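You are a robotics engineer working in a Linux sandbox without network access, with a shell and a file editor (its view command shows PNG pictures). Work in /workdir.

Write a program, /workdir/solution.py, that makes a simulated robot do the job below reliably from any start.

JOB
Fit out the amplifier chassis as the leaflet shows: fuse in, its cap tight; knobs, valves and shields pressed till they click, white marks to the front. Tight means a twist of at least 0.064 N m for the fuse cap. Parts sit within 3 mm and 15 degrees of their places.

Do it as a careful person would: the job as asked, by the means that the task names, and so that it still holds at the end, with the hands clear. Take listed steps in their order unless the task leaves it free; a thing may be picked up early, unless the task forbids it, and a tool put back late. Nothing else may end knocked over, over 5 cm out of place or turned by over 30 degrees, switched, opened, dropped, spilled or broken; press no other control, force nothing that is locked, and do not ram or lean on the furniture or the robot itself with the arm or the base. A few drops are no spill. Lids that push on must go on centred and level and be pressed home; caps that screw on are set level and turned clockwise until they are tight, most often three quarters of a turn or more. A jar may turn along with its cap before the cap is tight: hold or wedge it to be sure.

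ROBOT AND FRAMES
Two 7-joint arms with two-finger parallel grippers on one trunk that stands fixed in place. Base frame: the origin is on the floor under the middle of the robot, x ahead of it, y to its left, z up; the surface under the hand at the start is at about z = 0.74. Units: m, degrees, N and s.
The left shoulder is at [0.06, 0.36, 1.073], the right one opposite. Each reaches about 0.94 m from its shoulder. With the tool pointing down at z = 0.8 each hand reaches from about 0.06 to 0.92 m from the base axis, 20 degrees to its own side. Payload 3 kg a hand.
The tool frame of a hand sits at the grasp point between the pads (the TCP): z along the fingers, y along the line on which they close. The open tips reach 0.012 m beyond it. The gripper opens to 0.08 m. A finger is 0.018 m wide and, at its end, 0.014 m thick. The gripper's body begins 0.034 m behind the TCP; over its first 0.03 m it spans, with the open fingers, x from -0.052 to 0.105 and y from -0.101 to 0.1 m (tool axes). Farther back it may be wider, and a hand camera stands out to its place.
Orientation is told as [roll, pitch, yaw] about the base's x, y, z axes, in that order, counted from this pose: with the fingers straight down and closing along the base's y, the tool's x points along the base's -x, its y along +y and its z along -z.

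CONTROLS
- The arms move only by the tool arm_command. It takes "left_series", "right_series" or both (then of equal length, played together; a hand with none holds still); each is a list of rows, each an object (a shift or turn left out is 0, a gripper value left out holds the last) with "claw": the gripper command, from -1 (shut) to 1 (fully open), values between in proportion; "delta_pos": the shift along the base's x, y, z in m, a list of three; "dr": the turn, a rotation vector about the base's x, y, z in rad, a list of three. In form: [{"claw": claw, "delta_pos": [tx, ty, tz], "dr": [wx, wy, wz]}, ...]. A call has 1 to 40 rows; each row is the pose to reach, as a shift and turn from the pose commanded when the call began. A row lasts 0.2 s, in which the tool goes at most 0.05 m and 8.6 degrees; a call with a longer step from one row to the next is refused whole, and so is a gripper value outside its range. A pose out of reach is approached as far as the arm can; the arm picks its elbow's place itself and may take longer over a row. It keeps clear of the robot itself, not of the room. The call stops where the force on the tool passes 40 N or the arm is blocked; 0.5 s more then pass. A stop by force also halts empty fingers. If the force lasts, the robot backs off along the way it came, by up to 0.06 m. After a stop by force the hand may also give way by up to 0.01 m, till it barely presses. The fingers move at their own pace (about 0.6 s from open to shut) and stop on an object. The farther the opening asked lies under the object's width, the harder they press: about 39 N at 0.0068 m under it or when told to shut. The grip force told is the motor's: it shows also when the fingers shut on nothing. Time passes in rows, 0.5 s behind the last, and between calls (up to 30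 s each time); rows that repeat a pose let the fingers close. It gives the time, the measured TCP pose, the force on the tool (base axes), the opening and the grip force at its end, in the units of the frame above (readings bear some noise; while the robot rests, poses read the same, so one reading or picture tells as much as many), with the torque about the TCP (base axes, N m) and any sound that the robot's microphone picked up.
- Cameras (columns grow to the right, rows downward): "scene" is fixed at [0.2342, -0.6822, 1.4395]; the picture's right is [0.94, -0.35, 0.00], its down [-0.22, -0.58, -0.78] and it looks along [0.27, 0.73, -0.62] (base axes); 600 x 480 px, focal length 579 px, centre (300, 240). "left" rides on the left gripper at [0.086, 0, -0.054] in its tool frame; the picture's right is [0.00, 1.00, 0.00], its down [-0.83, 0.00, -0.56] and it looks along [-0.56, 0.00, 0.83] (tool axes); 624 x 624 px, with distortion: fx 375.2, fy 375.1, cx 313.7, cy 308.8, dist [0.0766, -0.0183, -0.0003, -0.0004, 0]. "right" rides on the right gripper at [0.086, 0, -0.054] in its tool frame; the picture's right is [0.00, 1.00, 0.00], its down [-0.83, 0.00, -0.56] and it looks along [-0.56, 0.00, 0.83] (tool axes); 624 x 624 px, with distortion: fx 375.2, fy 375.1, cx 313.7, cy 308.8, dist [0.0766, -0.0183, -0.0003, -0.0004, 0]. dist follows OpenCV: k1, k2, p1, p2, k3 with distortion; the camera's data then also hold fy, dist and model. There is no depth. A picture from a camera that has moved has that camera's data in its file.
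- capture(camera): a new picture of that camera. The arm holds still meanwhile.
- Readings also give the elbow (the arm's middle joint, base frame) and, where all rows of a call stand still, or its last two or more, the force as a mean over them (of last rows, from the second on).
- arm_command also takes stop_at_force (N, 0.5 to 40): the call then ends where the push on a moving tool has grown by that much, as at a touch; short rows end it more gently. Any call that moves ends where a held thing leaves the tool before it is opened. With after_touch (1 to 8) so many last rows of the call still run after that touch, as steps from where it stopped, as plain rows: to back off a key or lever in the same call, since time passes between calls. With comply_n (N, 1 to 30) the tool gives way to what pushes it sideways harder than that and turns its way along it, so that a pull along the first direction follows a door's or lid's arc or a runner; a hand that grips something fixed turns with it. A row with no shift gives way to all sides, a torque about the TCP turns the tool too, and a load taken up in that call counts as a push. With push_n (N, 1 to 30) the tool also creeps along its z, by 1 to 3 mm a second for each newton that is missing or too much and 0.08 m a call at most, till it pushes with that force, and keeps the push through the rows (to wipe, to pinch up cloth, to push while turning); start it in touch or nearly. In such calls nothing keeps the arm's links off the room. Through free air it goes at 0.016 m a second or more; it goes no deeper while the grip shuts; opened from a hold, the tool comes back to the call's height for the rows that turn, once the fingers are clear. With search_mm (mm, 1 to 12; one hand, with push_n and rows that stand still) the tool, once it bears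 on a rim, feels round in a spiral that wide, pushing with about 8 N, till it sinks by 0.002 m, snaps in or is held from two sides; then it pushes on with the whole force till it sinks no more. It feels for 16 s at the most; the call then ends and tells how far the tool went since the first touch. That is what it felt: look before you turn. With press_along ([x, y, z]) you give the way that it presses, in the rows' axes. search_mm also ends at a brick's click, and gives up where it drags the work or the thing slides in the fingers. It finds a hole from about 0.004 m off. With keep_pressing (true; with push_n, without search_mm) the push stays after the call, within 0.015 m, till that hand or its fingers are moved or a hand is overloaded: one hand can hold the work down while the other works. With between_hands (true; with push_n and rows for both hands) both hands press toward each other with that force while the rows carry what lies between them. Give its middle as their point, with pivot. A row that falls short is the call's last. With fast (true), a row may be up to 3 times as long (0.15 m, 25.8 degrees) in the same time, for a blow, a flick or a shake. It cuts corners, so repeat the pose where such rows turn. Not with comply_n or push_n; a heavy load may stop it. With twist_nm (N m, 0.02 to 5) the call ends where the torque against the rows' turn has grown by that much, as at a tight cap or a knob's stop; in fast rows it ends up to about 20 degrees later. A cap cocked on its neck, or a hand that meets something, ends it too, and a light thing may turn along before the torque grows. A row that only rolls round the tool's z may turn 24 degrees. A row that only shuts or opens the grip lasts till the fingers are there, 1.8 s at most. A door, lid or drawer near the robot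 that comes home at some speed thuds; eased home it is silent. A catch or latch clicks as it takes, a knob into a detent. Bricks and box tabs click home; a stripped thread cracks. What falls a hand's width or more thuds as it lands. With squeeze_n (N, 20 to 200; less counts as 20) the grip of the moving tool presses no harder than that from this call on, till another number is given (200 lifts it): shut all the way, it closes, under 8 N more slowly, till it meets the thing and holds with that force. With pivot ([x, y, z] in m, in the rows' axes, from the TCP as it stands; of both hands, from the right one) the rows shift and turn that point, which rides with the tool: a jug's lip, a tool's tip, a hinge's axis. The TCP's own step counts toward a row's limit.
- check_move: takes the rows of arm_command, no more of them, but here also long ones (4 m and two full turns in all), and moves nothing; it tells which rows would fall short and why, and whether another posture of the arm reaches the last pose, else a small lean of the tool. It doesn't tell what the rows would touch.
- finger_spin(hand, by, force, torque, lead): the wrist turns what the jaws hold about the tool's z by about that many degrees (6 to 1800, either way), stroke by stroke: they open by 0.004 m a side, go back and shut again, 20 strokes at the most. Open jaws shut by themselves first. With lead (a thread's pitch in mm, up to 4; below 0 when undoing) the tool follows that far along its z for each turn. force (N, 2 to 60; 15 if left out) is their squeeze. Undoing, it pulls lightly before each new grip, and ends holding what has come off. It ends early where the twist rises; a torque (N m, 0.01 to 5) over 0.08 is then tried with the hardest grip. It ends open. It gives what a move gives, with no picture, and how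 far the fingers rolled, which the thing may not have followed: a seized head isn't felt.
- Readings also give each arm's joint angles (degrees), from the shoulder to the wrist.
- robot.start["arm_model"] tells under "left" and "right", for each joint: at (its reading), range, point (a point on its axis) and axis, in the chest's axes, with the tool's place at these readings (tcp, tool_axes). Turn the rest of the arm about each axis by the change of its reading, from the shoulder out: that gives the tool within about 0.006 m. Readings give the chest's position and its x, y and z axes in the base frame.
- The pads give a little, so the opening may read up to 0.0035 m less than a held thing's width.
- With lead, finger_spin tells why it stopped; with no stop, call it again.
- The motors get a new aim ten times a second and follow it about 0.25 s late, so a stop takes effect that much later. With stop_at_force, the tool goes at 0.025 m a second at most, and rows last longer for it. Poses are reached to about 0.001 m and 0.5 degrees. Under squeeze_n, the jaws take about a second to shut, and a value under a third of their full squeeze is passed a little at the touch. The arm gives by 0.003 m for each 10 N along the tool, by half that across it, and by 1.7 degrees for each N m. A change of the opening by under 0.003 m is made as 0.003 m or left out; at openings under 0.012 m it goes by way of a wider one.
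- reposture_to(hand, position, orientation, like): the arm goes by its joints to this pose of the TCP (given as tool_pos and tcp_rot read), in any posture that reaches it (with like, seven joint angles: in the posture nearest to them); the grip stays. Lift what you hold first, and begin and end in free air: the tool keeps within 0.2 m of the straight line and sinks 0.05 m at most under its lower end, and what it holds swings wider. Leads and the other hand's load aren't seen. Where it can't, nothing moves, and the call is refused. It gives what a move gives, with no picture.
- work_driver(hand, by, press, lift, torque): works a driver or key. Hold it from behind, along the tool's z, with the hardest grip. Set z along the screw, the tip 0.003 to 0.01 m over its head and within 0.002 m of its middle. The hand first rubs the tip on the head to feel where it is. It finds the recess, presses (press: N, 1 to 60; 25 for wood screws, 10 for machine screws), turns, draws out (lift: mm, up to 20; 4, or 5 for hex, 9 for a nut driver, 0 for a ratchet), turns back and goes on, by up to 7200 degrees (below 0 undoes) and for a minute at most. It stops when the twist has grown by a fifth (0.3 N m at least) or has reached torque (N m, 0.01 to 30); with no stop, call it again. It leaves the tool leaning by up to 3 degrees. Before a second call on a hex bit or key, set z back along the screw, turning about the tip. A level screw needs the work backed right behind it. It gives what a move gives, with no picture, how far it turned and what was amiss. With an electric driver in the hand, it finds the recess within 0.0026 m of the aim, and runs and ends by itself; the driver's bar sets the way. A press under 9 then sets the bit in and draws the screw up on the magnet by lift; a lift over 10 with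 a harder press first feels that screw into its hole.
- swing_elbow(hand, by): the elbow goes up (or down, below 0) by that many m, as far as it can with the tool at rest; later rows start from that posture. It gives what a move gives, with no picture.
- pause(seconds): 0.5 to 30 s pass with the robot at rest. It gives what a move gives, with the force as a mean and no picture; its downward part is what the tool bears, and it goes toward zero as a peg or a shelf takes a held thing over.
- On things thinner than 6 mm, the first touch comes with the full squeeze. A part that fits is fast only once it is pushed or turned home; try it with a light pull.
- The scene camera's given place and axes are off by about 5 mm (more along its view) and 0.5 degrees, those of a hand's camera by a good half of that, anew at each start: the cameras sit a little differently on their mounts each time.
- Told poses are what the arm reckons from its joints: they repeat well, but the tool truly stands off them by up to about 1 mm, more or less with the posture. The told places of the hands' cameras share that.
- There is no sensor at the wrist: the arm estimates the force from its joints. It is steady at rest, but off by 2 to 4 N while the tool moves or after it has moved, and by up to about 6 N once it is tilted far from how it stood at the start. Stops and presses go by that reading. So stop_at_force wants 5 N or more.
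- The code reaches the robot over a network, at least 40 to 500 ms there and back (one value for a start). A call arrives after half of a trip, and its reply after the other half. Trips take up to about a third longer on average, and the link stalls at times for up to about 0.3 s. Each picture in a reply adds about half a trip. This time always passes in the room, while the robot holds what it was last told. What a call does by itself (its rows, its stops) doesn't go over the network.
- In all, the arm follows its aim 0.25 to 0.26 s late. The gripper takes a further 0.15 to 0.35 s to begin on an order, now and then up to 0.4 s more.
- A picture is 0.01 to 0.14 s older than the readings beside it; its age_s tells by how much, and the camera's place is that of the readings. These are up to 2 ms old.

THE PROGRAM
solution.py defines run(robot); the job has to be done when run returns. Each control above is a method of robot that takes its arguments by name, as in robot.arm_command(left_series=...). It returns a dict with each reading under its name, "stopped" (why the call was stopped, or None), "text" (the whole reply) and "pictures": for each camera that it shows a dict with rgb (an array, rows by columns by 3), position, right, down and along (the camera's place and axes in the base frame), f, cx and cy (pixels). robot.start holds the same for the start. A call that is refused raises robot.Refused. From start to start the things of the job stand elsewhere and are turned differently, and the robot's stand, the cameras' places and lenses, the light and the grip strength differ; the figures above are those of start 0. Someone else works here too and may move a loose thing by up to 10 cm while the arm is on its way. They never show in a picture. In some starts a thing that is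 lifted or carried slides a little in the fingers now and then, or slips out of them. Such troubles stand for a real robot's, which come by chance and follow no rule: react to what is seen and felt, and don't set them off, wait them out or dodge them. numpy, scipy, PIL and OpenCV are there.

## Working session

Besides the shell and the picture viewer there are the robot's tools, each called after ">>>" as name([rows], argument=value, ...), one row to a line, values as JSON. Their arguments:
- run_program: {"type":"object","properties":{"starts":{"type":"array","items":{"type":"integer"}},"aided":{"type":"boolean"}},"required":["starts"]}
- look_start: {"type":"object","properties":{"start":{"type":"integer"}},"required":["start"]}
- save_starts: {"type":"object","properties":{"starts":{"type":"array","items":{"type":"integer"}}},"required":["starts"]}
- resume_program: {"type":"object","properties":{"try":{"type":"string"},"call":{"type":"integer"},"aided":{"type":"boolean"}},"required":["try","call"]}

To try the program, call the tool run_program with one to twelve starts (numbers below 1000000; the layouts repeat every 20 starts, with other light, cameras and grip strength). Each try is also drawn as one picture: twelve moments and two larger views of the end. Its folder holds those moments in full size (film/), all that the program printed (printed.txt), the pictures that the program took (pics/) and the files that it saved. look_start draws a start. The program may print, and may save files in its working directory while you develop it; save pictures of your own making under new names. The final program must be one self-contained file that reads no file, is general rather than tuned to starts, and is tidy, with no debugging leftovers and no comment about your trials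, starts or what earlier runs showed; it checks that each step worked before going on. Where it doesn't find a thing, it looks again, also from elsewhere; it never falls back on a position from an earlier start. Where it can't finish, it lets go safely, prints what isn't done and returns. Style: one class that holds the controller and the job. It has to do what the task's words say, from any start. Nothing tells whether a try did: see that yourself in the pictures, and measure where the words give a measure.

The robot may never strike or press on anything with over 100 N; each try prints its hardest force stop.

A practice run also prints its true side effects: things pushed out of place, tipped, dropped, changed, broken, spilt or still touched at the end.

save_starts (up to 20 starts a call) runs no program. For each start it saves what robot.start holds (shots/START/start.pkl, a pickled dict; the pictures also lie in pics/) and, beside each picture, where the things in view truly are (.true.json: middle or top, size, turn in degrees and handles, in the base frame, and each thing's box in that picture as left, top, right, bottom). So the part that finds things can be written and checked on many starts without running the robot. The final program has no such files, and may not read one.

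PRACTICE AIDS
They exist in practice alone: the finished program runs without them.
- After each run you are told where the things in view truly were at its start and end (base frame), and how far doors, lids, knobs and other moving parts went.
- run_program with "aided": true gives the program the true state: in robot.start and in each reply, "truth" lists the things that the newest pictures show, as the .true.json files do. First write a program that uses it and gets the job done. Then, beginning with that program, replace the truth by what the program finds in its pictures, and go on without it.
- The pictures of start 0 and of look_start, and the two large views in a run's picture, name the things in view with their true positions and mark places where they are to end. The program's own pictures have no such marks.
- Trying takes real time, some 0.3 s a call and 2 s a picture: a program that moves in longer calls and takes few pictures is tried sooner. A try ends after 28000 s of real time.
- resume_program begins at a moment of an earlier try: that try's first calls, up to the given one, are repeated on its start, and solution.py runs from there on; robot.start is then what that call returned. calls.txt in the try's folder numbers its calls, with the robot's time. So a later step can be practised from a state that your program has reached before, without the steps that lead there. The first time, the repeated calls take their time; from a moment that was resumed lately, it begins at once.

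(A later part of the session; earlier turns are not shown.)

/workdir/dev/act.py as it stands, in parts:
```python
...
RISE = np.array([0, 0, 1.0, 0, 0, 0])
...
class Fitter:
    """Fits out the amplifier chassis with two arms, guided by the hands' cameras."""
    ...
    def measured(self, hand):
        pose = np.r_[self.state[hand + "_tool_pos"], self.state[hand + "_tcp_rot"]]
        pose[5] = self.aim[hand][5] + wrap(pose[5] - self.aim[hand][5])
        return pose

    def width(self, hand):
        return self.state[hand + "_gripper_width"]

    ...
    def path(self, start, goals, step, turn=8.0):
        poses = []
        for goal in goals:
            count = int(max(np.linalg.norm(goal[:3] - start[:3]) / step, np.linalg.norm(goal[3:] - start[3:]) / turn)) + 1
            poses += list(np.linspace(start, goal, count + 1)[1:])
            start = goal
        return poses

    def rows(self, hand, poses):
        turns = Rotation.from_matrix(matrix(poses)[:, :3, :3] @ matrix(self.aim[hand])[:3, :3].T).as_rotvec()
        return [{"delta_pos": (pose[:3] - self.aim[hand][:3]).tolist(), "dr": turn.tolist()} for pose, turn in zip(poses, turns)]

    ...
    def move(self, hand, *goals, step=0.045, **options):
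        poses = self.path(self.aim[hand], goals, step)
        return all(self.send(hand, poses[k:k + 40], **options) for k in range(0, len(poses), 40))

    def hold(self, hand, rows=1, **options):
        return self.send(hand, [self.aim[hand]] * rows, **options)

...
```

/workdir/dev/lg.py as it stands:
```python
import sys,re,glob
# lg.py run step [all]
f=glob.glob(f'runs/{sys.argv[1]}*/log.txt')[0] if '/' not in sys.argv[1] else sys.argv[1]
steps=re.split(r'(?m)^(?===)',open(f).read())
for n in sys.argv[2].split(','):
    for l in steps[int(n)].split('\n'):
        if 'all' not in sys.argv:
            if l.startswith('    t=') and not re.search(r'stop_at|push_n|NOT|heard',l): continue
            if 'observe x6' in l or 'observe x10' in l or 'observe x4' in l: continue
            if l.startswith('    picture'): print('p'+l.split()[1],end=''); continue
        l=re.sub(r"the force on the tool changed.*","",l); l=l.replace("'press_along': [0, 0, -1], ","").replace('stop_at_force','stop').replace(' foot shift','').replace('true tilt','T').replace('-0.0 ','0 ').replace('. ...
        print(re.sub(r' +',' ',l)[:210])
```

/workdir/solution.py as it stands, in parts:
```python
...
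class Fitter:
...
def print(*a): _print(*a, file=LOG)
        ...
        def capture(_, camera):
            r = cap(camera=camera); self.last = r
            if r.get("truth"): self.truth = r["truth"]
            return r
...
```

```bash
cd /workdir; ls runs; cat runs/007_start12/printed.txt | tail -8 | cut -c1-260; for r in 008 009 010 011 012; do echo == $r; grep -h "stroke\|twist\|Tz" runs/${r}*/printed.txt | head -3 | cut -c1-200; done; grep -n "def tighten" -A28 dev/act_014.py; grep -n -i "cap" dev/aided1.py | head -20
```

```text
002_start0
003_start0
004_start0
005_start0
006_start0
007_start12
008_start12
009_start12
010_start12
011_start12
012_start101
012_start102
012_start103
012_start104
012_start109
012_start116
013_start120
013_start126
013_start129
013_start133
013_start136
013_start137
013_start138
013_start139
014_start144
015_start144
016_start144
017_start144
018_start144
019_start144
020_start144
021_start144
022_start144
023_start144
024_start160
024_start176
t=190.2 right rel [0, 0, 0] {'push_n': 30} pos [0.6399, 0.0732, 0.9014] [0.0, -0.3, -0.2] F [-2.6, -4.2, 29.3] T [0.0, 0.11, 0.16] w 0.0289 g 35.0 stop None []
     power valve [0.605, -0.158, 0.8] -70.0 0 [0.751, 0.85]
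     power valve [0.639, 0.072, 0.864] -90.0 1 [0.814, 0.914]
t=191.6 right grip 0.042 pos [0.6406, 0.0733, 0.9011] [0.0, -0.2, -0.2] F [0.3, -0.9, -0.4] T [0.18, -0.17, 0.1] w 0.0422 g 0.0 stop None []
t=192.7 right rel [0, 0, 0.05] {} pos [0.6381, 0.0731, 0.9338] [0.0, -0.3, -0.2] F [0.3, 0.0, -1.8] T [-0.02, 0.05, 0.06] w 0.0422 g 0.1 stop None []
     power valve [0.605, -0.158, 0.8] -70.0 0 [0.751, 0.85]
     power valve [0.61, 0.03, 0.845] -74.0 58 [0.8, 0.891]
t=193.8 right [0.638 0.073 0.99 ] pos [0.638, 0.073, 0.9901] [-0.2, 0.2, 0.1] F [0.6, -0.7, -1.0] T [0.16, 0.05, 0.26] w 0.0422 g 0.0 stop None []
== 008
0 0 z [0.5839, -0.005, 0.8361] yaw -14.8 F [-0.6, -2.3, 3.5] Tz 0.21 w 0.0201 ['left_mean force: [-0.39, -1.86, -0.48]', 'right_mean force: [-0.46, -2.4, 3.46]'] None cap [(108.0, [0.816, 0.84], [0.58
0 1 z [0.5839, -0.005, 0.836] yaw -29.9 F [-2.2, -2.1, 3.9] Tz 0.19 w 0.0201 ['left_mean force: [-0.38, -1.85, -0.48]', 'right_mean force: [-2.05, -1.51, 3.7]'] None cap [(92.0, [0.816, 0.839], [0.584
0 2 z [0.584, -0.0051, 0.8359] yaw -45.1 F [-1.5, -2.0, 4.1] Tz 0.14 w 0.0201 ['left_mean force: [-0.39, -1.85, -0.46]', 'right_mean force: [-1.41, -1.94, 4.11]'] None cap [(77.0, [0.816, 0.839], [0.5
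== 009
0 z [0.5839, -0.005, 0.8359] yaw -59.9 F [-3.6, -1.3, 5.6] Tz 0.21 w 0.0201 [] None cap [(62.0, [0.816, 0.839])]
shut z [0.5847, -0.0051, 0.8325] yaw 0.1 F [-0.1, 1.1, -0.2] Tz 0.13 w 0.0197 [] None cap [(63.0, [0.816, 0.839])]
1 z [0.5844, -0.0056, 0.8322] yaw -60.3 F [-2.1, -0.7, 5.5] Tz 0.17 w 0.0197 [] None cap [(3.0, [0.816, 0.839])]
== 010
== 011
== 012
461:    def tighten(self, hand, part):
462-        """Screws the cap down, stroke by stroke, until the pads' twist has risen twice in a row."""
463-        twists = []
464-        start = np.r_[self.seat(HOLDER, 0.8345), 0, 0, heading(-self.front()) + 5] - self.drift
465-        self.move(hand, start + 0.04 * RISE, opening=0.03)
466-        for _ in range(20):
467-            self.move(hand, start, opening=0.029, step=0.02)
468-            self.hold(hand, opening=0.0)
469-            self.send(hand, [start - np.eye(6)[5] * turn for turn in (16, 32, 48, 65, 65, 65)])
470-            twists.append(self.state[hand + "_wrist_torque"][2])
471-            self.hold(hand, opening=0.029)
472-            tight = len(twists) > 6 and min(twists[-2:]) > np.median(twists[:5]) + 0.1
473-            if tight:
474-                break
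475-        self.rise(hand, 0.04)
476-        return tight
477-
478-    def seated(self, hand, part, place, slack=0.0):
479-        """Looks whether the released part sits home on its place with its mark to the front."""
480-        view = self.picture(hand)
481-        self.locate(hand, view)
482-        kind, start = part.kind, part.pose
483-        poses = np.array([upright(self.seat(place, kind.home + height), heading(start[:3, 0])) for height in np.arange(-0.001, 0.02, 0.001)])
484-        pose = poses[quality([view], kind, poses, paint=False).argmax()]
485-        pose = refine([view], kind, pose, (0.3, 0.3, 0.5, 0.3, 0.3, 0, 0), FINE, paint=False, faces=False)
486-        if kind.marked:
487-            pose = refine([view], kind, find_mark([view], kind, pose, 0.3), (0.3, 0.3, 0.3, 0.3, 0.3, 0, 3), FINE[3:], faces=False)
488-        part.pose, fit = pose, quality([view], kind, pose[None])[0]
489-        askew = abs(wrap(heading(pose[:3, 0]) - heading(self.front()))) * kind.marked
16:    "fuse cap": Item(t="fuse cap", length=0.024, radius=0.0105, grip=0.021, rim=0.821, home=0.816, marked=False),
23:         + [("fuse", (-0.006, -0.075)), ("fuse cap", (-0.006, -0.075))]
193:                if part.name == "fuse cap": put[yaws != 0] = np.inf
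218:        r = self.robot.capture(camera=hand)
273:        force = {"fuse": 8, "fuse cap": 8}.get(name, 28)
```

```bash
cd /workdir; awk '$2>270 && $2<290' runs/024_start176/calls.txt | cut -c1-160; python dev/lg.py 024_start176 6 all > /tmp/l.txt; grep -n "t=27[5-9]\|t=28[0-7]" /tmp/l.txt | cut -c1-170; cat dev/x1.py
```

```text
185 274.1 s arm_command
186 275.3 s arm_command
187 276.2 s arm_command
188 276.3 s capture
189 277.3 s arm_command
190 278.5 s arm_command
191 279.4 s arm_command
192 280.1 s arm_command
193 281.9 s arm_command
194 282.6 s arm_command
195 284.8 s arm_command
196 285.9 s arm_command
197 287.7 s arm_command
198 289.2 s arm_command
91: t=275.3 l n1 [482.9 -155.5 837.1 | 0 0 -0.1] err [0.3 -1 -0.3 | 0 0 0.0] F [-0.4, 0.6, -1.3] Tz -0.32 w 0.0275 0.028 
92: t=276.2 l n2 [483.2 -156.5 876.8 | 0 0 -0.1] err [-0.1 -1.2 0 | 0 0 0.0] F [-2.3, 0.4, -3.3] Tz -0.24 w 0.0275 
96: t=277.3 l n1 [483.2 -156.5 890 | 0 0 -0.1] err [0.1 -0.8 -0.7 | 0 0 0.1] F [-1.0, -0.3, -2.6] Tz -0.25 w 0.0275 
97: t=278.5 l n3 [483.2 -155.7 864.6 | 0 0 10.0] err [-0.1 -0.9 0.2 | 0 0 -0.1] F [-1.3, -1.0, -1.1] Tz -0.08 w 0.0275 0.028999999999999998 
98: t=279.4 l n2 [483.2 -155.7 834.6 | 0 0 10.0] err [-0.4 -1.1 -0.2 | 0 0 -0.2] F [-2.3, -1.5, -1.9] Tz -0.09 w 0.0275 
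99: t=280.1 l n1 [483.2 -155.7 834.6 | 0 0 10.0] err [-0.5 -1.2 0.1 | 0 0 -0.2] F [-2.2, -1.6, -2.0] Tz -0.09 w 0.0275 0.028999999999999998 
100: t=281.9 l n6 [483.2 -155.7 833.6 | 0 0 -50.0] err [0.3 -1.4 0.2 | 0 0 -0.3] F [-1.4, 0.4, -3.1] Tz 0.03 w 0.0275 
101: t=282.6 l n1 [483.2 -155.7 833.6 | 0 0 -50.0] err [0.2 -1.3 0 | 0 0 -0.3] F [-1.4, 0.5, -3.1] Tz 0.03 w 0.0275 0.028999999999999998 
102: t=284.8 l n8 [483.2 -155.7 834.6 | 0 0 10.0] err [0.1 -0.5 -0.3 | -0.1 -0.1 0.2] F [-2.1, -0.7, -1.6] Tz -0.32 w 0.0275 
103: t=285.9 l n1 [483.2 -155.7 834.6 | 0 0 10.0] err [-0.1 0.1 -0.4 | 0 -0.1 0.1] F [-1.7, 1.6, -2.7] Tz -0.25 w 0.0201 0 
104: t=287.7 l n6 [483.2 -155.7 833.6 | 0 0 -50.0] err [0 0.4 0.4 | -0.1 0.1 0.0] F [-3.7, 4.0, 1.6] Tz -0.01 w 0.0201 

np.set_printoptions(precision=2, suppress=True, linewidth=170)
def run(robot):
    me = Fitter(robot); hand = "left"
    me.move("right", PARKED["right"])
    rng = np.random.default_rng(1)
    base = np.array([0.56, 0.05, 0.98, 0, 0, 0.])
    for k in range(14):
        goal = base + rng.uniform(-1, 1, 6) * (0.06, 0.1, 0.03, 0, 10, 70) if k % 3 == 0 else me.aim[hand] + rng.uniform(-1, 1, 6) * (0.001, 0.001, 0.003, 0, 0, 0)
        me.move(hand, goal)
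        a = me.measured(hand) - goal
        r = robot.capture(camera=hand)
        keys = [k for k in r if k not in ("pictures",)]
        if k == 0: print(keys, r["text"], list(me.state["pictures"]))
        v = make_view(r["pictures"][hand], 0.08)
        d = v.tool[:3, 3] - goal[:3]
        b = np.r_[r[hand + "_tool_pos"], r[hand + "_tcp_rot"]] - goal if hand + "_tool_pos" in r else 0 * a
        me.hold(hand, 2)
        c = me.measured(hand) - goal
        r = robot.capture(camera=hand); v = make_view(r["pictures"][hand], 0.08)
        e = v.tool[:3, 3] - me.measured(hand)[:3]
        rot = Rotation.from_matrix(matrix(me.measured(hand))[:3,:3].T @ v.tool[:3,:3]).as_rotvec(degrees=True)
        print(k, "move", a[:3] * 1000, a[3:], "cap", b[:3] * 1000, "cam", d * 1000, "| later", c[:3] * 1000, "cam-tool (tool axes)", e @ v.tool[:3, :3] * 1000, rot)
```

```bash
cd /workdir; cat > dev/x2.py <<'EOF'

np.set_printoptions(precision=2, suppress=True, linewidth=170)
def run(robot):
    me = Fitter(robot); hand = "left"
    def show(tag, r):
        extra = [l for l in r["text"].split("\n") if not l.startswith(("left_", "right_", "chest", "time_s", "left joints", "right joints"))]
        print(tag, r["time_s"], r[hand + "_tool_pos"], r[hand + "_tcp_rot"], "F", r[hand + "_wrist_force"], "Tz", r[hand + "_wrist_torque"][2], "w", r[hand + "_gripper_width"], extra, r["stopped"])
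    print(sorted(robot.start.keys()))
    for k in range(3):
        r = robot.finger_spin(hand=hand, by=1080, lead=1.5, torque=0.12)
        show("spin", r); print([k for k in r if k not in robot.start])
        c = robot.capture(camera=hand)
        print([(t["centre"], t["yaw"]) for t in c.get("truth", []) if t["name"] == "fuse cap"])
    me.state = r; me.aim[hand] = me.measured(hand)
    start = me.aim[hand].copy(); start[5] = 10
    for tw in (0.06, 0.1, 0.15, 0.2, 0.3):
        me.move(hand, start, opening=0.029)
        me.hold(hand, opening=0.0); show("shut", me.state)
        me.move(hand, start - (0, 0, 0, 0, 0, 60), twist_nm=tw); show(f"twist {tw}", me.state)
        me.hold(hand, opening=0.029); show("open", me.state)
EOF
cat dev/see.py dev/act.py dev/x2.py > solution.py
```

```text
(no output)
```

>>> resume_program(try="024_start176", call=191, aided=true)

```text
start 176: the program ran to its end; ended at 359 s after 26 calls; force stops 0; side effects: chassis knob3 is still touched; picture: runs/025_start176/film.png
truly, at the start (base frame, m): black pointer knob middle [0.35, 0.01, 0.757], turned -90.0 degrees; black pointer knob middle [0.35, -0.16, 0.757], turned -55.0 degrees; black pointer knob middle [0.35, -0.047, 0.757], turned -120.0 degrees; red pointer knob middle [0.364, -0.12, 0.757], turned -96.0 degrees; small valve middle [0.36, 0.145, 0.779], turned -90.0 degrees; valve shield middle [0.364, 0.234, 0.764], turned -40.0 degrees; small valve middle [0.42, 0.145, 0.779], turned -120.0 degrees; valve shield middle [0.42, 0.22, 0.779], turned -90.0 degrees; small valve middle [0.48, 0.145, 0.779], turned -75.0 degrees; valve shield middle [0.48, 0.22, 0.779], turned -90.0 degrees; power valve middle [0.505, -0.308, 0.8], turned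 -70.0 degrees; power valve middle [0.435, -0.308, 0.8], turned -90.0 degrees; rectifier valve middle [0.365, -0.308, 0.792], turned -125.0 degrees; fuse cap middle [0.278, -0.301, 0.75], turned -95.0 degrees; amplifier chassis middle [0.49, -0.08, 0.806], turned -90.0 degrees; brown parts board middle [0.45, -0.08, 0.752], turned -90.0 degrees
truly, at the end (base frame, m): black pointer knob middle [0.447, -0.09, 0.813], turned -87.0 degrees; black pointer knob middle [0.441, 0.02, 0.813], turned -87.0 degrees; black pointer knob middle [0.444, -0.035, 0.813], turned -87.0 degrees; red pointer knob middle [0.45, -0.145, 0.813], turned -87.0 degrees; small valve middle [0.36, 0.144, 0.779], turned -90.0 degrees; valve shield middle [0.374, 0.241, 0.764], turned 42.0 degrees; small valve middle [0.42, 0.144, 0.779], turned -120.0 degrees; valve shield middle [0.42, 0.219, 0.779], turned -90.0 degrees; small valve middle [0.48, 0.144, 0.779], turned -75.0 degrees; valve shield middle [0.48, 0.219, 0.779], turned -90.0 degrees; power valve middle [0.505, -0.309, 0.8], turned -70.0 degrees; power valve middle [0.435, -0.309, 0.8], turned -90.0 degrees; rectifier valve middle [0.365, -0.309, 0.792], turned -125.0 degrees; fuse cap middle [0.501, -0.162, 0.827], turned -130.0 degrees; amplifier chassis middle [0.502, -0.087, 0.806], turned -87.0 degrees; brown parts board middle [0.45, -0.081, 0.752], turned -90.0 degrees
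the twist at the wrist rose to the torque asked for
['left_mean force', 'right_mean force', 'fingers rolled', 'strokes']
[([0.484, -0.156, 0.827], -5.0)]
spin 323.3 [0.4838, -0.1353, 0.8334] [0.8, -1.6, -127.4] F [-1.6, 0.1, -2.6] Tz -0.14 w 0.0 ['fingers rolled: 2.0', 'strokes: 1', 'stopped: the grip shut on nothing'] the grip shut on nothing
['left_mean force', 'right_mean force', 'fingers rolled', 'strokes']
[([0.486, -0.161, 0.828], 81.0)]
spin 325.4 [0.4838, -0.1353, 0.8334] [0.8, -1.6, -127.4] F [-1.5, 0.2, -2.4] Tz -0.14 w 0.0 ['fingers rolled: 0.0', 'strokes: 0', 'stopped: the jaws are shut, and hold nothing'] the jaws are shut, and hold nothing
['left_mean force', 'right_mean force', 'fingers rolled', 'strokes']
[([0.486, -0.161, 0.828], 81.0)]
shut 331.0 [0.4838, -0.1362, 0.8336] [0.9, -1.7, 10.1] F [-1.0, 0.2, -1.7] Tz -0.13 w 0.0 [] None
twist 0.06 333.2 [0.4838, -0.1343, 0.8336] [0.9, -1.4, -50.3] F [-2.2, 2.5, -3.2] Tz -0.22 w 0.0 [] None
open 334.3 [0.4837, -0.1345, 0.8339] [0.9, -1.4, -50.2] F [-1.5, 1.0, -1.6] Tz -0.2 w 0.0289 [] None
shut 337.6 [0.4839, -0.1346, 0.8333] [0.7, -1.4, 10.1] F [-0.3, -0.7, -3.5] Tz -0.1 w 0.0 [] None
twist 0.1 339.8 [0.4833, -0.135, 0.8331] [1.0, -1.6, -50.2] F [-1.6, -0.7, -2.0] Tz -0.25 w 0.0 [] None
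open 340.9 [0.4832, -0.1353, 0.8339] [1.0, -1.6, -50.2] F [-1.5, 0.8, -1.2] Tz -0.19 w 0.0289 [] None
shut 344.2 [0.4833, -0.1352, 0.8338] [0.7, -1.5, 9.6] F [-0.9, -1.0, -2.3] Tz -0.02 w 0.0 [] None
twist 0.15 346.4 [0.4839, -0.1356, 0.8327] [1.0, -1.7, -49.9] F [-0.6, -1.1, -1.8] Tz -0.13 w 0.0 [] None
open 347.5 [0.4857, -0.1338, 0.8329] [1.1, -1.7, -49.9] F [2.2, 2.4, -1.5] Tz -0.15 w 0.0286 [] None
shut 350.8 [0.484, -0.1356, 0.8331] [0.9, -1.9, 10.2] F [-1.9, 0.3, -2.2] Tz -0.34 w 0.0 [] None
twist 0.2 352.2 [0.4836, -0.1359, 0.8328] [0.9, -1.8, -10.8] F [-2.2, 0.1, -3.0] Tz -0.14 w 0.0 ['stopped in row 4 (left hand): the torque grew by the amount asked; the commanded pose is now the measured one'] stopped in row 4 (left hand): the torque grew by the amount asked; the commanded pose is now the measured one
open 353.3 [0.4835, -0.1359, 0.8328] [0.9, -1.8, -10.8] F [-2.2, 0.1, -3.0] Tz -0.14 w 0.0289 [] None
shut 355.6 [0.4841, -0.1351, 0.833] [1.0, -1.8, 10.0] F [-1.4, -0.2, -3.3] Tz -0.31 w 0.0 [] None
twist 0.3 357.8 [0.4834, -0.1357, 0.8335] [0.7, -1.3, -50.4] F [-1.9, 0.8, -2.6] Tz -0.28 w 0.0 [] None
open 358.9 [0.4837, -0.1355, 0.8337] [0.7, -1.3, -50.3] F [-1.1, 0.1, -2.3] Tz -0.26 w 0.0289 [] None
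```

```bash
cd /workdir; cat > dev/x2.py <<'EOF'

np.set_printoptions(precision=2, suppress=True, linewidth=170)
def run(robot):
    me = Fitter(robot); hand = "left"
    start = np.array([0.4832, -0.1557, 0.8342, 0, 0, 10.])
    def tz(): return me.state[hand + "_wrist_torque"][2]
    def cap():
        c = robot.capture(camera=hand)
        return [(t["centre"][2], t["yaw"]) for t in c.get("truth", []) if t["name"] == "fuse cap"]
    def stroke(turn, **o):
        me.move(hand, start, opening=0.029)
        me.hold(hand, opening=0.0); a = tz(); ya = me.measured(hand)[5]; w0 = me.width(hand)
        ok = me.move(hand, start - (0, 0, 0, 0, 0, turn), **o); b = tz(); yb = me.measured(hand)[5]; F = me.state[hand + "_wrist_force"]; w = me.width(hand); g = me.state[hand + "_grip_force"]
        me.hold(hand, opening=0.029); c = tz(); yc = me.measured(hand)[5]
        return f"{turn}{'/' + str(o['twist_nm']) if o else ''}: {ya - yb:.1f} {'' if ok else 'STOP '}rise {b - a:.2f} drop {b - c:.2f} w {1000 * w0:.1f} {1000 * w:.1f}"
    print(cap())
    for turn in (4, 8, 15): print(stroke(turn))
    for k in range(14): print(stroke(60, twist_nm=(0.1, 0.15)[k % 2]), cap() if k > 8 else "")
    for k in range(3): print(stroke(60), cap())
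    for turn in (2, 4, 6, 8, 12, 16, 20, 30, 45): print(stroke(turn))
    for tw in (0.1, 0.15, 0.2, 0.3): print(stroke(60, twist_nm=tw))
    print(cap())
EOF
cat dev/see.py dev/act.py dev/x2.py > solution.py
```

```text
(no output)
```

>>> resume_program(try="024_start176", call=191, aided=true)

```text
start 176: the program ran to its end; ended at 448 s after 142 calls; force stops 0; side effects: none; picture: runs/026_start176/film.png
truly, at the start (base frame, m): black pointer knob middle [0.35, 0.01, 0.757], turned -90.0 degrees; black pointer knob middle [0.35, -0.16, 0.757], turned -55.0 degrees; black pointer knob middle [0.35, -0.047, 0.757], turned -120.0 degrees; red pointer knob middle [0.364, -0.12, 0.757], turned -96.0 degrees; small valve middle [0.36, 0.145, 0.779], turned -90.0 degrees; valve shield middle [0.364, 0.234, 0.764], turned -40.0 degrees; small valve middle [0.42, 0.145, 0.779], turned -120.0 degrees; valve shield middle [0.42, 0.22, 0.779], turned -90.0 degrees; small valve middle [0.48, 0.145, 0.779], turned -75.0 degrees; valve shield middle [0.48, 0.22, 0.779], turned -90.0 degrees; power valve middle [0.505, -0.308, 0.8], turned -70.0 degrees; power valve middle [0.435, -0.308, 0.8], turned -90.0 degrees; rectifier valve middle [0.365, -0.308, 0.792], turned -125.0 degrees; fuse cap middle [0.278, -0.301, 0.75], turned -95.0 degrees; amplifier chassis middle [0.49, -0.08, 0.806], turned -90.0 degrees; brown parts board middle [0.45, -0.08, 0.752], turned -90.0 degrees
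truly, at the end (base frame, m): black pointer knob middle [0.435, -0.08, 0.813], turned -90.0 degrees; black pointer knob middle [0.435, 0.03, 0.813], turned -90.0 degrees; black pointer knob middle [0.435, -0.025, 0.813], turned -90.0 degrees; red pointer knob middle [0.435, -0.135, 0.813], turned -90.0 degrees; small valve middle [0.36, 0.145, 0.779], turned -90.0 degrees; valve shield middle [0.373, 0.241, 0.764], turned 42.0 degrees; small valve middle [0.42, 0.145, 0.779], turned -120.0 degrees; valve shield middle [0.42, 0.22, 0.779], turned -90.0 degrees; small valve middle [0.48, 0.145, 0.779], turned -75.0 degrees; valve shield middle [0.48, 0.22, 0.779], turned -90.0 degrees; power valve middle [0.505, -0.308, 0.8], turned -70.0 degrees; power valve middle [0.435, -0.308, 0.8], turned -90.0 degrees; rectifier valve middle [0.365, -0.308, 0.792], turned -125.0 degrees; fuse cap middle [0.484, -0.155, 0.825], turned 148.0 degrees; amplifier chassis middle [0.49, -0.08, 0.806], turned -90.0 degrees; brown parts board middle [0.45, -0.08, 0.752], turned -90.0 degrees
[(0.828, 147.0)]
4: 4.2 rise 0.03 drop 0.00 w 20.1 20.1
8: 8.4 rise 0.08 drop 0.00 w 20.4 20.4
15: 15.0 rise -0.03 drop 0.01 w 20.1 20.1
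60/0.1: 11.0 STOP rise 0.11 drop 0.01 w 19.4 19.4 
60/0.15: 60.0 rise -0.07 drop 0.00 w 20.1 20.1 
60/0.1: 60.3 rise -0.03 drop -0.01 w 20.1 20.1 
60/0.15: 28.0 STOP rise 0.31 drop 0.00 w 19.4 19.4 
60/0.1: 12.3 STOP rise 0.21 drop 0.00 w 20.1 20.1 
60/0.15: 21.4 STOP rise 0.01 drop 0.01 w 19.4 19.0 
60/0.1: 4.7 STOP rise 0.34 drop 0.04 w 20.4 20.4 
60/0.15: 60.1 rise -0.20 drop -0.02 w 20.4 20.4 
60/0.1: 20.7 STOP rise -0.04 drop 0.01 w 19.4 19.4 
60/0.15: 38.1 STOP rise -0.01 drop 0.02 w 20.1 20.1 [(0.826, 158.0)]
60/0.1: 59.9 rise -0.21 drop -0.01 w 19.7 19.7 [(0.826, 99.0)]
60/0.15: 60.1 rise -0.11 drop 0.01 w 20.4 20.4 [(0.826, 38.0)]
60/0.1: 10.9 STOP rise 0.15 drop -0.02 w 19.4 19.4 [(0.826, 26.0)]
60/0.15: 60.1 rise -0.21 drop 0.02 w 19.7 19.7 [(0.826, -34.0)]
60: 60.2 rise 0.22 drop -0.01 w 20.1 20.1 [(0.825, -94.0)]
60: 59.9 rise 0.12 drop -0.01 w 19.7 19.4 [(0.825, -154.0)]
60: 59.9 rise 0.02 drop 0.01 w 19.7 19.7 [(0.825, 147.0)]
2: 1.7 rise 0.14 drop 0.15 w 20.1 20.1
4: 3.7 rise 0.23 drop 0.14 w 20.1 20.1
6: 5.6 rise 0.14 drop 0.13 w 20.1 20.1
8: 7.7 rise -0.03 drop 0.04 w 20.1 20.1
12: 11.5 rise 0.25 drop 0.16 w 20.1 19.7
16: 15.8 rise 0.41 drop 0.20 w 20.1 19.7
20: 19.9 rise 0.18 drop 0.09 w 20.1 19.4
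30: 29.6 rise 0.21 drop 0.23 w 20.1 20.1
45: 44.8 rise 0.27 drop 0.20 w 20.1 20.1
60/0.1: 1.1 STOP rise -0.15 drop -0.07 w 20.1 20.1
60/0.15: 4.4 STOP rise -0.03 drop 0.01 w 20.1 19.7
60/0.2: 11.3 STOP rise 0.10 drop -0.06 w 20.1 19.4
60/0.3: 25.4 STOP rise 0.00 drop -0.06 w 20.1 19.7
[(0.825, 148.0)]
```

```bash
cd /workdir; cat runs/026*/printed.txt | head -60
```

```text
[(0.828, 147.0)]
4: 4.2 rise 0.03 drop 0.00 w 20.1 20.1
8: 8.4 rise 0.08 drop 0.00 w 20.4 20.4
15: 15.0 rise -0.03 drop 0.01 w 20.1 20.1
60/0.1: 11.0 STOP rise 0.11 drop 0.01 w 19.4 19.4 
60/0.15: 60.0 rise -0.07 drop 0.00 w 20.1 20.1 
60/0.1: 60.3 rise -0.03 drop -0.01 w 20.1 20.1 
60/0.15: 28.0 STOP rise 0.31 drop 0.00 w 19.4 19.4 
60/0.1: 12.3 STOP rise 0.21 drop 0.00 w 20.1 20.1 
60/0.15: 21.4 STOP rise 0.01 drop 0.01 w 19.4 19.0 
60/0.1: 4.7 STOP rise 0.34 drop 0.04 w 20.4 20.4 
60/0.15: 60.1 rise -0.20 drop -0.02 w 20.4 20.4 
60/0.1: 20.7 STOP rise -0.04 drop 0.01 w 19.4 19.4 
60/0.15: 38.1 STOP rise -0.01 drop 0.02 w 20.1 20.1 [(0.826, 158.0)]
60/0.1: 59.9 rise -0.21 drop -0.01 w 19.7 19.7 [(0.826, 99.0)]
60/0.15: 60.1 rise -0.11 drop 0.01 w 20.4 20.4 [(0.826, 38.0)]
60/0.1: 10.9 STOP rise 0.15 drop -0.02 w 19.4 19.4 [(0.826, 26.0)]
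60/0.15: 60.1 rise -0.21 drop 0.02 w 19.7 19.7 [(0.826, -34.0)]
60: 60.2 rise 0.22 drop -0.01 w 20.1 20.1 [(0.825, -94.0)]
60: 59.9 rise 0.12 drop -0.01 w 19.7 19.4 [(0.825, -154.0)]
60: 59.9 rise 0.02 drop 0.01 w 19.7 19.7 [(0.825, 147.0)]
2: 1.7 rise 0.14 drop 0.15 w 20.1 20.1
4: 3.7 rise 0.23 drop 0.14 w 20.1 20.1
6: 5.6 rise 0.14 drop 0.13 w 20.1 20.1
8: 7.7 rise -0.03 drop 0.04 w 20.1 20.1
12: 11.5 rise 0.25 drop 0.16 w 20.1 19.7
16: 15.8 rise 0.41 drop 0.20 w 20.1 19.7
20: 19.9 rise 0.18 drop 0.09 w 20.1 19.4
30: 29.6 rise 0.21 drop 0.23 w 20.1 20.1
45: 44.8 rise 0.27 drop 0.20 w 20.1 20.1
60/0.1: 1.1 STOP rise -0.15 drop -0.07 w 20.1 20.1
60/0.15: 4.4 STOP rise -0.03 drop 0.01 w 20.1 19.7
60/0.2: 11.3 STOP rise 0.10 drop -0.06 w 20.1 19.4
60/0.3: 25.4 STOP rise 0.00 drop -0.06 w 20.1 19.7
[(0.825, 148.0)]
```

```bash
cd /workdir; grep -n "joint" runs/024_start160/log.txt | cut -c1-420 | head -8; python dev/lg.py 024_start160 15 all | head -42 | cut -c1-200; grep -c . runs/024_start160/calls.txt; awk '$2>640 && $2<690' runs/024_start160/calls.txt | head -5
```

```text
593:    t=655.9 r n12 [637.7 71.8 914.7 | 0.0 -0.2 39.2] err [-5.0 -34.3 72.3 | -0.1 0.1 2.5] F [1.7, 0.0, -0.4] Tz -0.01 w 0.0289   ['right hand out of reach, approached as far as the arm can: row 10 (row 10: joint 1 at its end (1 is at the shoulder); short by 0.034 m and 3.0 degrees)'] NOT
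595:    t=657.0 r n4 [637.7 71.8 914.7 | 0.0 -0.2 39.2] err [-5.2 -34.2 73.0 | -0.1 0.1 2.6] F [1.7, 1.0, -1.0] Tz -0.04 w 0.0289   ['right hand out of reach, approached as far as the arm can: row 2 (row 2: joint 1 at its end (1 is at the shoulder); short by 0.035 m and 3.0 degrees)'] NOT
597:    t=658.1 r n4 [637.7 71.8 914.7 | 0.0 -0.2 39.2] err [-5.2 -34.2 72.9 | -0.1 0.1 2.6] F [1.6, 1.2, -1.0] Tz -0.04 w 0.0289   ['right hand out of reach, approached as far as the arm can: row 2 (row 2: joint 1 at its end (1 is at the shoulder); short by 0.035 m and 3.0 degrees)'] NOT
== power valve (0.048, 0.003)
 t=642.8 l n13 [400 500 1100 | 0 0 0.0] err [-1 -0.8 -0.6 | -0.2 -0.1 -0.2] F [2.0, 1.0, -1.3] Tz 0.04 w 0 
 plan 3.8s power valve rel [ 14. -228.6 800. ] tilt 0 mark -164 | err [-0.1 -1.3 0. ] T 0 mark -160 right cost 0.9 standing final True [604.9 -159.3 837.5 | 0 0 60.0] -> [638.9 72.3 891 | 0 0 43.7]
 t=645.9 r n11 [604.9 -159.3 937.5 | 0 0 60.0] err [-0.4 0 -0.6 | 0.1 -0.1 -0.4] F [-0.6, 1.2, 0.6] Tz -0.05 w 0.0425 0.0429 
 picture 98 offset [-0.13 -0.81 -0.08]
 observe x1 q 0.80 power valve rel [ 13.1 -227.7 800. ] tilt 0 mark -158 | err [-1. -0.3 -0. ] T 0 mark -160
 t=647.7 r n2 [604 -158.3 872.5 | 0 0 60.0] err [-0.4 -0.9 -0.9 | 0.1 -0.2 -0.5] F [0.7, 0.8, -0.8] Tz 0.05 w 0.0425 
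 picture 99 offset [-0.42 -0.36 0.4 ]
 observe x1 q 0.69 power valve rel [ 13.6 -226.9 800. ] tilt 0 mark -160 | err [-0.5 0.5 -0. ] T 0 mark -160
 observe x2 q 0.74 power valve rel [ 13.3 -227.4 800. ] tilt 0 mark -160 | err [-0.8 -0. -0. ] T 0 mark -160
 t=650.7 r n5 [604.6 -157.7 837.1 | 0 0 60.0] err [-0.1 -0.5 -0.2 | 0.1 -0.2 -0.5] F [2.3, 1.0, 1.1] Tz -0.13 w 0.0425 {'stop': 10} 
 t=652.4 r n1 [604.6 -157.7 837.1 | 0 0 60.0] err [-0.1 -0.6 -0.1 | 0.1 -0.2 -0.5] F [2.3, 1.1, 1.2] Tz -0.14 w 0.0289 0 
 picture 100 offset [-0.17 -0.56 0.24]
 took lens -0.04 lean -0.2 power valve rel [ 14.3 -226.7 799.8] tilt 0.4 mark -160 | err [ 0.2 0.6 -1.2] T 0 mark -160
 t=655.9 r n12 [637.7 71.8 914.7 | 0 -0.2 39.2] err [-5 -34.3 72.3 | -0.1 0.1 2.5] F [1.7, 0.0, -0.4] Tz -0.01 w 0.0289 ['right hand out of reach, approached as far as the arm can: row 10 (row 10: joi
 entered False foot 900.3
 t=657 r n4 [637.7 71.8 914.7 | 0 -0.2 39.2] err [-5.2 -34.2 73 | -0.1 0.1 2.6] F [1.7, 1.0, -1.0] Tz -0.04 w 0.0289 ['right hand out of reach, approached as far as the arm can: row 2 (row 2: joint 1 
 entered False foot 901.0
 t=658.1 r n4 [637.7 71.8 914.7 | 0 -0.2 39.2] err [-5.2 -34.2 72.9 | -0.1 0.1 2.6] F [1.6, 1.2, -1.0] Tz -0.04 w 0.0289 ['right hand out of reach, approached as far as the arm can: row 2 (row 2: join
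 entered False foot 900.9
 t=661.1 r n10 [427.3 69.6 855.9 | 0 -0.2 0.0] err [-0.2 0.2 0.6 | 0.4 -0.2 0.2] F [1.3, 0.1, -0.1] Tz 0.16 w 0.0289 
 picture 101 offset [-0.1 -0.47 0.29]
 track q 0.67 [-24.19 -0. -2.2 ] lean -0.2->15.4 spin 6.1 power valve rel [-151.1 -0.2 819.9] tilt 15.7 mark 134 | err [10.8 -0.9 -0.1] T 0 mark 141
 t=662.9 r n2 [426.9 70.1 849.2 | 0 15.4 0.0] err [-0.5 0 1.5 | 0.2 0.2 -0.2] F [2.2, 2.1, 1.5] Tz 0.13 w 0.0289 
 t=665.2 r n8 [426.9 70.1 835.2 | 0 15.4 0.0] err [-0.5 -0.1 0.8 | 0.2 0.1 -0.2] F [1.7, 0.0, 0.6] Tz 0.15 w 0.0289 {'stop': 5} 
 t=666.4 r n1 [426.9 70.1 835.2 | 0 15.4 0.0] err [-0.5 -0.1 0.9 | 0.2 0.1 -0.2] F [1.6, -0.1, 0.8] Tz 0.15 w 0.0367 0.0369 
 t=667.7 r n3 [426.4 70 876.1 | 0.2 15.5 -0.2] err [-0.2 -0.1 0.7 | 0 -0.1 0.0] F [2.5, 1.3, 0.2] Tz -0.13 w 0.0367 
 t=672.3 r n16 [400 -500 1100 | 0 0 0.0] err [-1 -0.4 0.4 | 0.4 -0.2 0.0] F [2.1, 3.4, 0.0] Tz 0.06 w 0.0367 
 plan 3.9s power valve rel [-162.5 0.5 798.5] tilt 0 mark 134 | err [-21.6 0.8 34.5] T 91 mark -180 left cost 0.4 standing final True [428.4 69.8 836 | 0 0 0.0] -> [638.9 72.3 891 | 0 0 45.6]
 t=675.6 l n12 [428.4 69.8 936 | 0 0 0.0] err [-1.2 -0.8 -0.6 | 0.2 -0.2 -0.1] F [-0.3, 1.5, -0.7] Tz -0.12 w 0.0433 0.0429 
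 picture 102 offset [ 0.92 0.06 -0.31]
 observe x1 q 0.48 power valve rel [-167.1 -1.4 798.5] tilt 0 mark 146 | err [-26.2 -1. 34.5] T 91 mark -180
 t=677.1 l n2 [423.8 68 871 | 0 0 0.0] err [-0.3 -0.4 -0.6 | 0.2 -0.2 -0.1] F [1.4, 0.7, 2.0] Tz 0.17 w 0.0433 
 picture 103 offset [ 0.85 -0.19 -0.36]
 observe x1 q 0.22 power valve rel [-171.5 -1. 798.5] tilt 0 mark 148 | err [-30.5 -0.6 34.5] T 91 mark -180
 t=684.1 l n9 [498.2 399.7 975 | 0 15 0.0] err [-0.9 -0.4 -0.2 | 0.2 -0.1 0.1] F [0.3, 1.6, -0.3] Tz 0.13 w 0.08 0.08 
 picture 104 offset [ 0.95 -0.13 -0.28]
 t=686.2 l n5 [498.3 249.7 975 | 0 15 0.0] err [-0.7 -1.1 -0.5 | 0.2 -0.2 0.1] F [-1.8, 3.4, -1.1] Tz 0.29 w 0.08 0.08 
 picture 105 offset [ 0.91 -0.13 -0.33]
 t=688.2 l n5 [498.3 99.7 975 | 0 15 0.0] err [-0.4 -1.2 -0.1 | 0.2 -0.1 0.1] F [0.6, 1.9, -1.6] Tz 0 w 0.08 0.08 
 picture 106 offset [ 0.77 0.33 -0.56]
 t=691.7 l n12 [400 500 1100 | 0 0 0.0] err [-0.9 -0.3 -0.9 | 0 -0.1 -0.1] F [0.5, 1.3, 1.1] Tz -0.09 w 0.08 
515
393 642.8 s arm_command
394 643.0 s check_move
395 645.9 s arm_command
396 646.1 s capture
397 647.7 s arm_command
```

```bash
cd /workdir; sed -n 398,406p runs/024_start160/calls.txt; cat > dev/x2.py <<'EOF'

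np.set_printoptions(precision=2, suppress=True, linewidth=170)
def run(robot):
    me = Fitter(robot); hand = "right"
    def show(tag):
        r = me.state
        extra = [l for l in r["text"].split("\n") if not l.startswith(("left_", "right_", "chest", "time_s", "left joints", "right joints"))]
        print(tag, r["time_s"], r[hand + "_tool_pos"], r[hand + "_tcp_rot"], r[hand + "_joint angles"], r[hand + "_elbow"], extra)
    show("start"); print(me.state["left_joint angles"], me.state["left_elbow"])
    up = me.aim[hand].copy(); up[2] = 1.0
    me.move(hand, up); show("up")
    goal = np.array([0.6377, 0.0718, 1.0, 0, 0, 39.2])
    print(robot.check_move(right_series=me.rows(hand, me.path(up, [goal], 0.3, 60)))["text"][-400:])
    print(robot.check_move(right_series=me.rows(hand, me.path(up, [goal], 0.045, 8)))["text"][-400:])
    for p in np.linspace(up, goal, 5)[1:]:
        me.move(hand, p); show("go")
    me.move(hand, up); show("back")
    for by in (0.1, -0.1):
        me.state = robot.swing_elbow(hand=hand, by=by); show(f"swing {by}")
    try:
        me.state = robot.reposture_to(hand=hand, position=up[:3].tolist(), orientation=up[3:].tolist(), like=[11.7, 5.9, 5.2, 106.6, -0.6, 67.6, 17.1]); show("reposture")
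    except robot.Refused as e: print("refused", e)
    me.aim[hand] = me.measured(hand)
    me.move(hand, goal); show("go")
    me.move(hand, goal - 0.08 * RISE); show("down")
EOF
cat dev/see.py dev/act.py dev/x2.py > solution.py
```

```text
398 647.9 s capture
399 650.7 s arm_command
400 652.4 s arm_command
401 652.6 s capture
402 655.9 s arm_command
403 657.0 s arm_command
404 658.1 s arm_command
405 661.1 s arm_command
406 661.3 s capture
```

>>> resume_program(try="024_start160", call=400)

```text
start 160: the program ran to its end; ended at 672 s after 13 calls; force stops 0; side effects: chassis big0 is still touched; picture: runs/027_start160/film.png
truly, at the start (base frame, m): long fuse middle [0.465, -0.235, 0.765], turned -90.0 degrees; black pointer knob middle [0.45, 0.16, 0.757], turned -90.0 degrees; black pointer knob middle [0.45, -0.01, 0.757], turned -55.0 degrees; black pointer knob middle [0.45, 0.103, 0.757], turned -120.0 degrees; red pointer knob middle [0.45, 0.046, 0.757], turned -80.0 degrees; small valve middle [0.46, 0.295, 0.779], turned -90.0 degrees; valve shield middle [0.442, 0.386, 0.764], turned 11.0 degrees; small valve middle [0.52, 0.295, 0.779], turned -120.0 degrees; valve shield middle [0.52, 0.37, 0.779], turned -90.0 degrees; small valve middle [0.58, 0.295, 0.779], turned -75.0 degrees; valve shield middle [0.58, 0.37, 0.779], turned -90.0 degrees; power valve middle [0.605, -0.158, 0.8], turned -70.0 degrees; power valve middle [0.535, -0.158, 0.8], turned -90.0 degrees; rectifier valve middle [0.465, -0.158, 0.792], turned -125.0 degrees; fuse cap middle [0.527, -0.306, 0.75], turned 178.0 degrees; amplifier chassis middle [0.59, 0.07, 0.806], turned -90.0 degrees
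truly, at the end (base frame, m): black pointer knob middle [0.535, 0.125, 0.813], turned -91.0 degrees; black pointer knob middle [0.535, 0.18, 0.813], turned -91.0 degrees; black pointer knob middle [0.535, 0.07, 0.813], turned -90.0 degrees; red pointer knob middle [0.535, 0.015, 0.813], turned -90.0 degrees; small valve middle [0.584, 0.07, 0.83], turned -91.0 degrees; valve shield middle [0.584, 0.18, 0.832], turned 169.0 degrees; small valve middle [0.584, 0.125, 0.83], turned -89.0 degrees; valve shield middle [0.584, 0.07, 0.832], turned -90.0 degrees; small valve middle [0.584, 0.18, 0.83], turned -91.0 degrees; valve shield middle [0.584, 0.125, 0.832], turned -121.0 degrees; power valve middle [0.638, 0.072, 0.884], turned -90.0 degrees; power valve middle [0.638, 0.128, 0.853], turned -90.0 degrees; rectifier valve middle [0.638, 0.018, 0.845], turned -84.0 degrees; fuse cap middle [0.584, -0.005, 0.825], turned -113.0 degrees; amplifier chassis middle [0.59, 0.07, 0.806], turned -90.0 degrees; brown parts board middle [0.55, 0.07, 0.752], turned -90.0 degrees
start 652.4 [0.6044, -0.1585, 0.8368] [0.1, -0.2, 59.5] [148.8, -41.9, -127.4, 117.5, -48.2, 45.1, -8.2] [0.306, -0.433, 1.275] []
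[100.8, 51.2, -133.8, 144.4, 35.1, 78.7, -54.0] [0.079, 0.1419, 1.316]
up 653.9 [0.6038, -0.1583, 0.9991] [0.1, -0.2, 59.5] [134.0, -27.8, -107.6, 115.6, -30.9, 59.2, -18.2] [0.234, -0.427, 1.341] []
right hand would fall short: row 1 (row 1: joint 1 at its end (1 is at the shoulder); short by 0.038 m and 3.0 degrees; another posture of the arm reaches the last pose)
right hand would fall short: row 6 (row 6: joint 1 at its end (1 is at the shoulder); short by 0.038 m and 3.0 degrees; another posture of the arm reaches the last pose)
go 655.4 [0.6123, -0.1006, 0.9998] [0.2, -0.1, 54.6] [146.3, -31.9, -113.1, 108.4, -33.1, 62.2, -8.1] [0.2641, -0.405, 1.3239] []
go 656.5 [0.6208, -0.0433, 1.0001] [0.0, 0.2, 49.5] [156.9, -38.1, -116.0, 99.6, -37.1, 66.8, 2.4] [0.294, -0.379, 1.2998] []
go 657.5 [0.6291, 0.015, 1.0005] [-0.3, 0.0, 44.7] [163.8, -50.5, -110.6, 88.4, -48.5, 75.4, 14.5] [0.333, -0.359, 1.2518] []
go 658.5 [0.6323, 0.0353, 0.9994] [0.0, -0.1, 42.5] [163.7, -71.9, -90.7, 82.6, -72.0, 91.5, 23.9] [0.3721, -0.365, 1.1701] ['right hand out of reach, approached as far as the arm can: row 1 (row 1: joint 1 at its end (1 is at the shoulder); short by 0.009 m and 1.0 degrees)']
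back 660.2 [0.6036, -0.1585, 1.0002] [0.2, -0.2, 59.5] [129.6, -73.9, -81.9, 111.1, -71.9, 91.3, 2.6] [0.314, -0.54, 1.172] []
swing 0.1 661.6 [0.6044, -0.1593, 1.0008] [0.3, -0.2, 59.4] [128.0, -52.6, -92.1, 112.7, -55.0, 74.7, -4.2] [0.2811, -0.508, 1.2628] []
swing -0.1 663.1 [0.6042, -0.1591, 1.0002] [0.2, -0.1, 59.4] [129.7, -74.2, -81.8, 111.1, -72.1, 91.6, 2.8] [0.3151, -0.5392, 1.1709] []
reposture 668.6 [0.6046, -0.1586, 0.9998] [-0.1, -0.4, 59.4] [-24.9, 14.1, 47.3, 116.9, -12.6, 53.8, -30.5] [0.2051, -0.3599, 1.3661] []
go 670.5 [0.637, 0.0721, 0.9999] [0.2, 0.4, 39.2] [10.5, 40.9, 37.2, 77.3, -24.7, 70.4, 10.1] [0.303, -0.264, 1.2691] []
down 671.6 [0.6374, 0.0721, 0.9204] [0.3, 0.3, 39.3] [10.1, 46.1, 36.2, 81.3, -28.5, 62.3, 12.1] [0.321, -0.2639, 1.244] []
```

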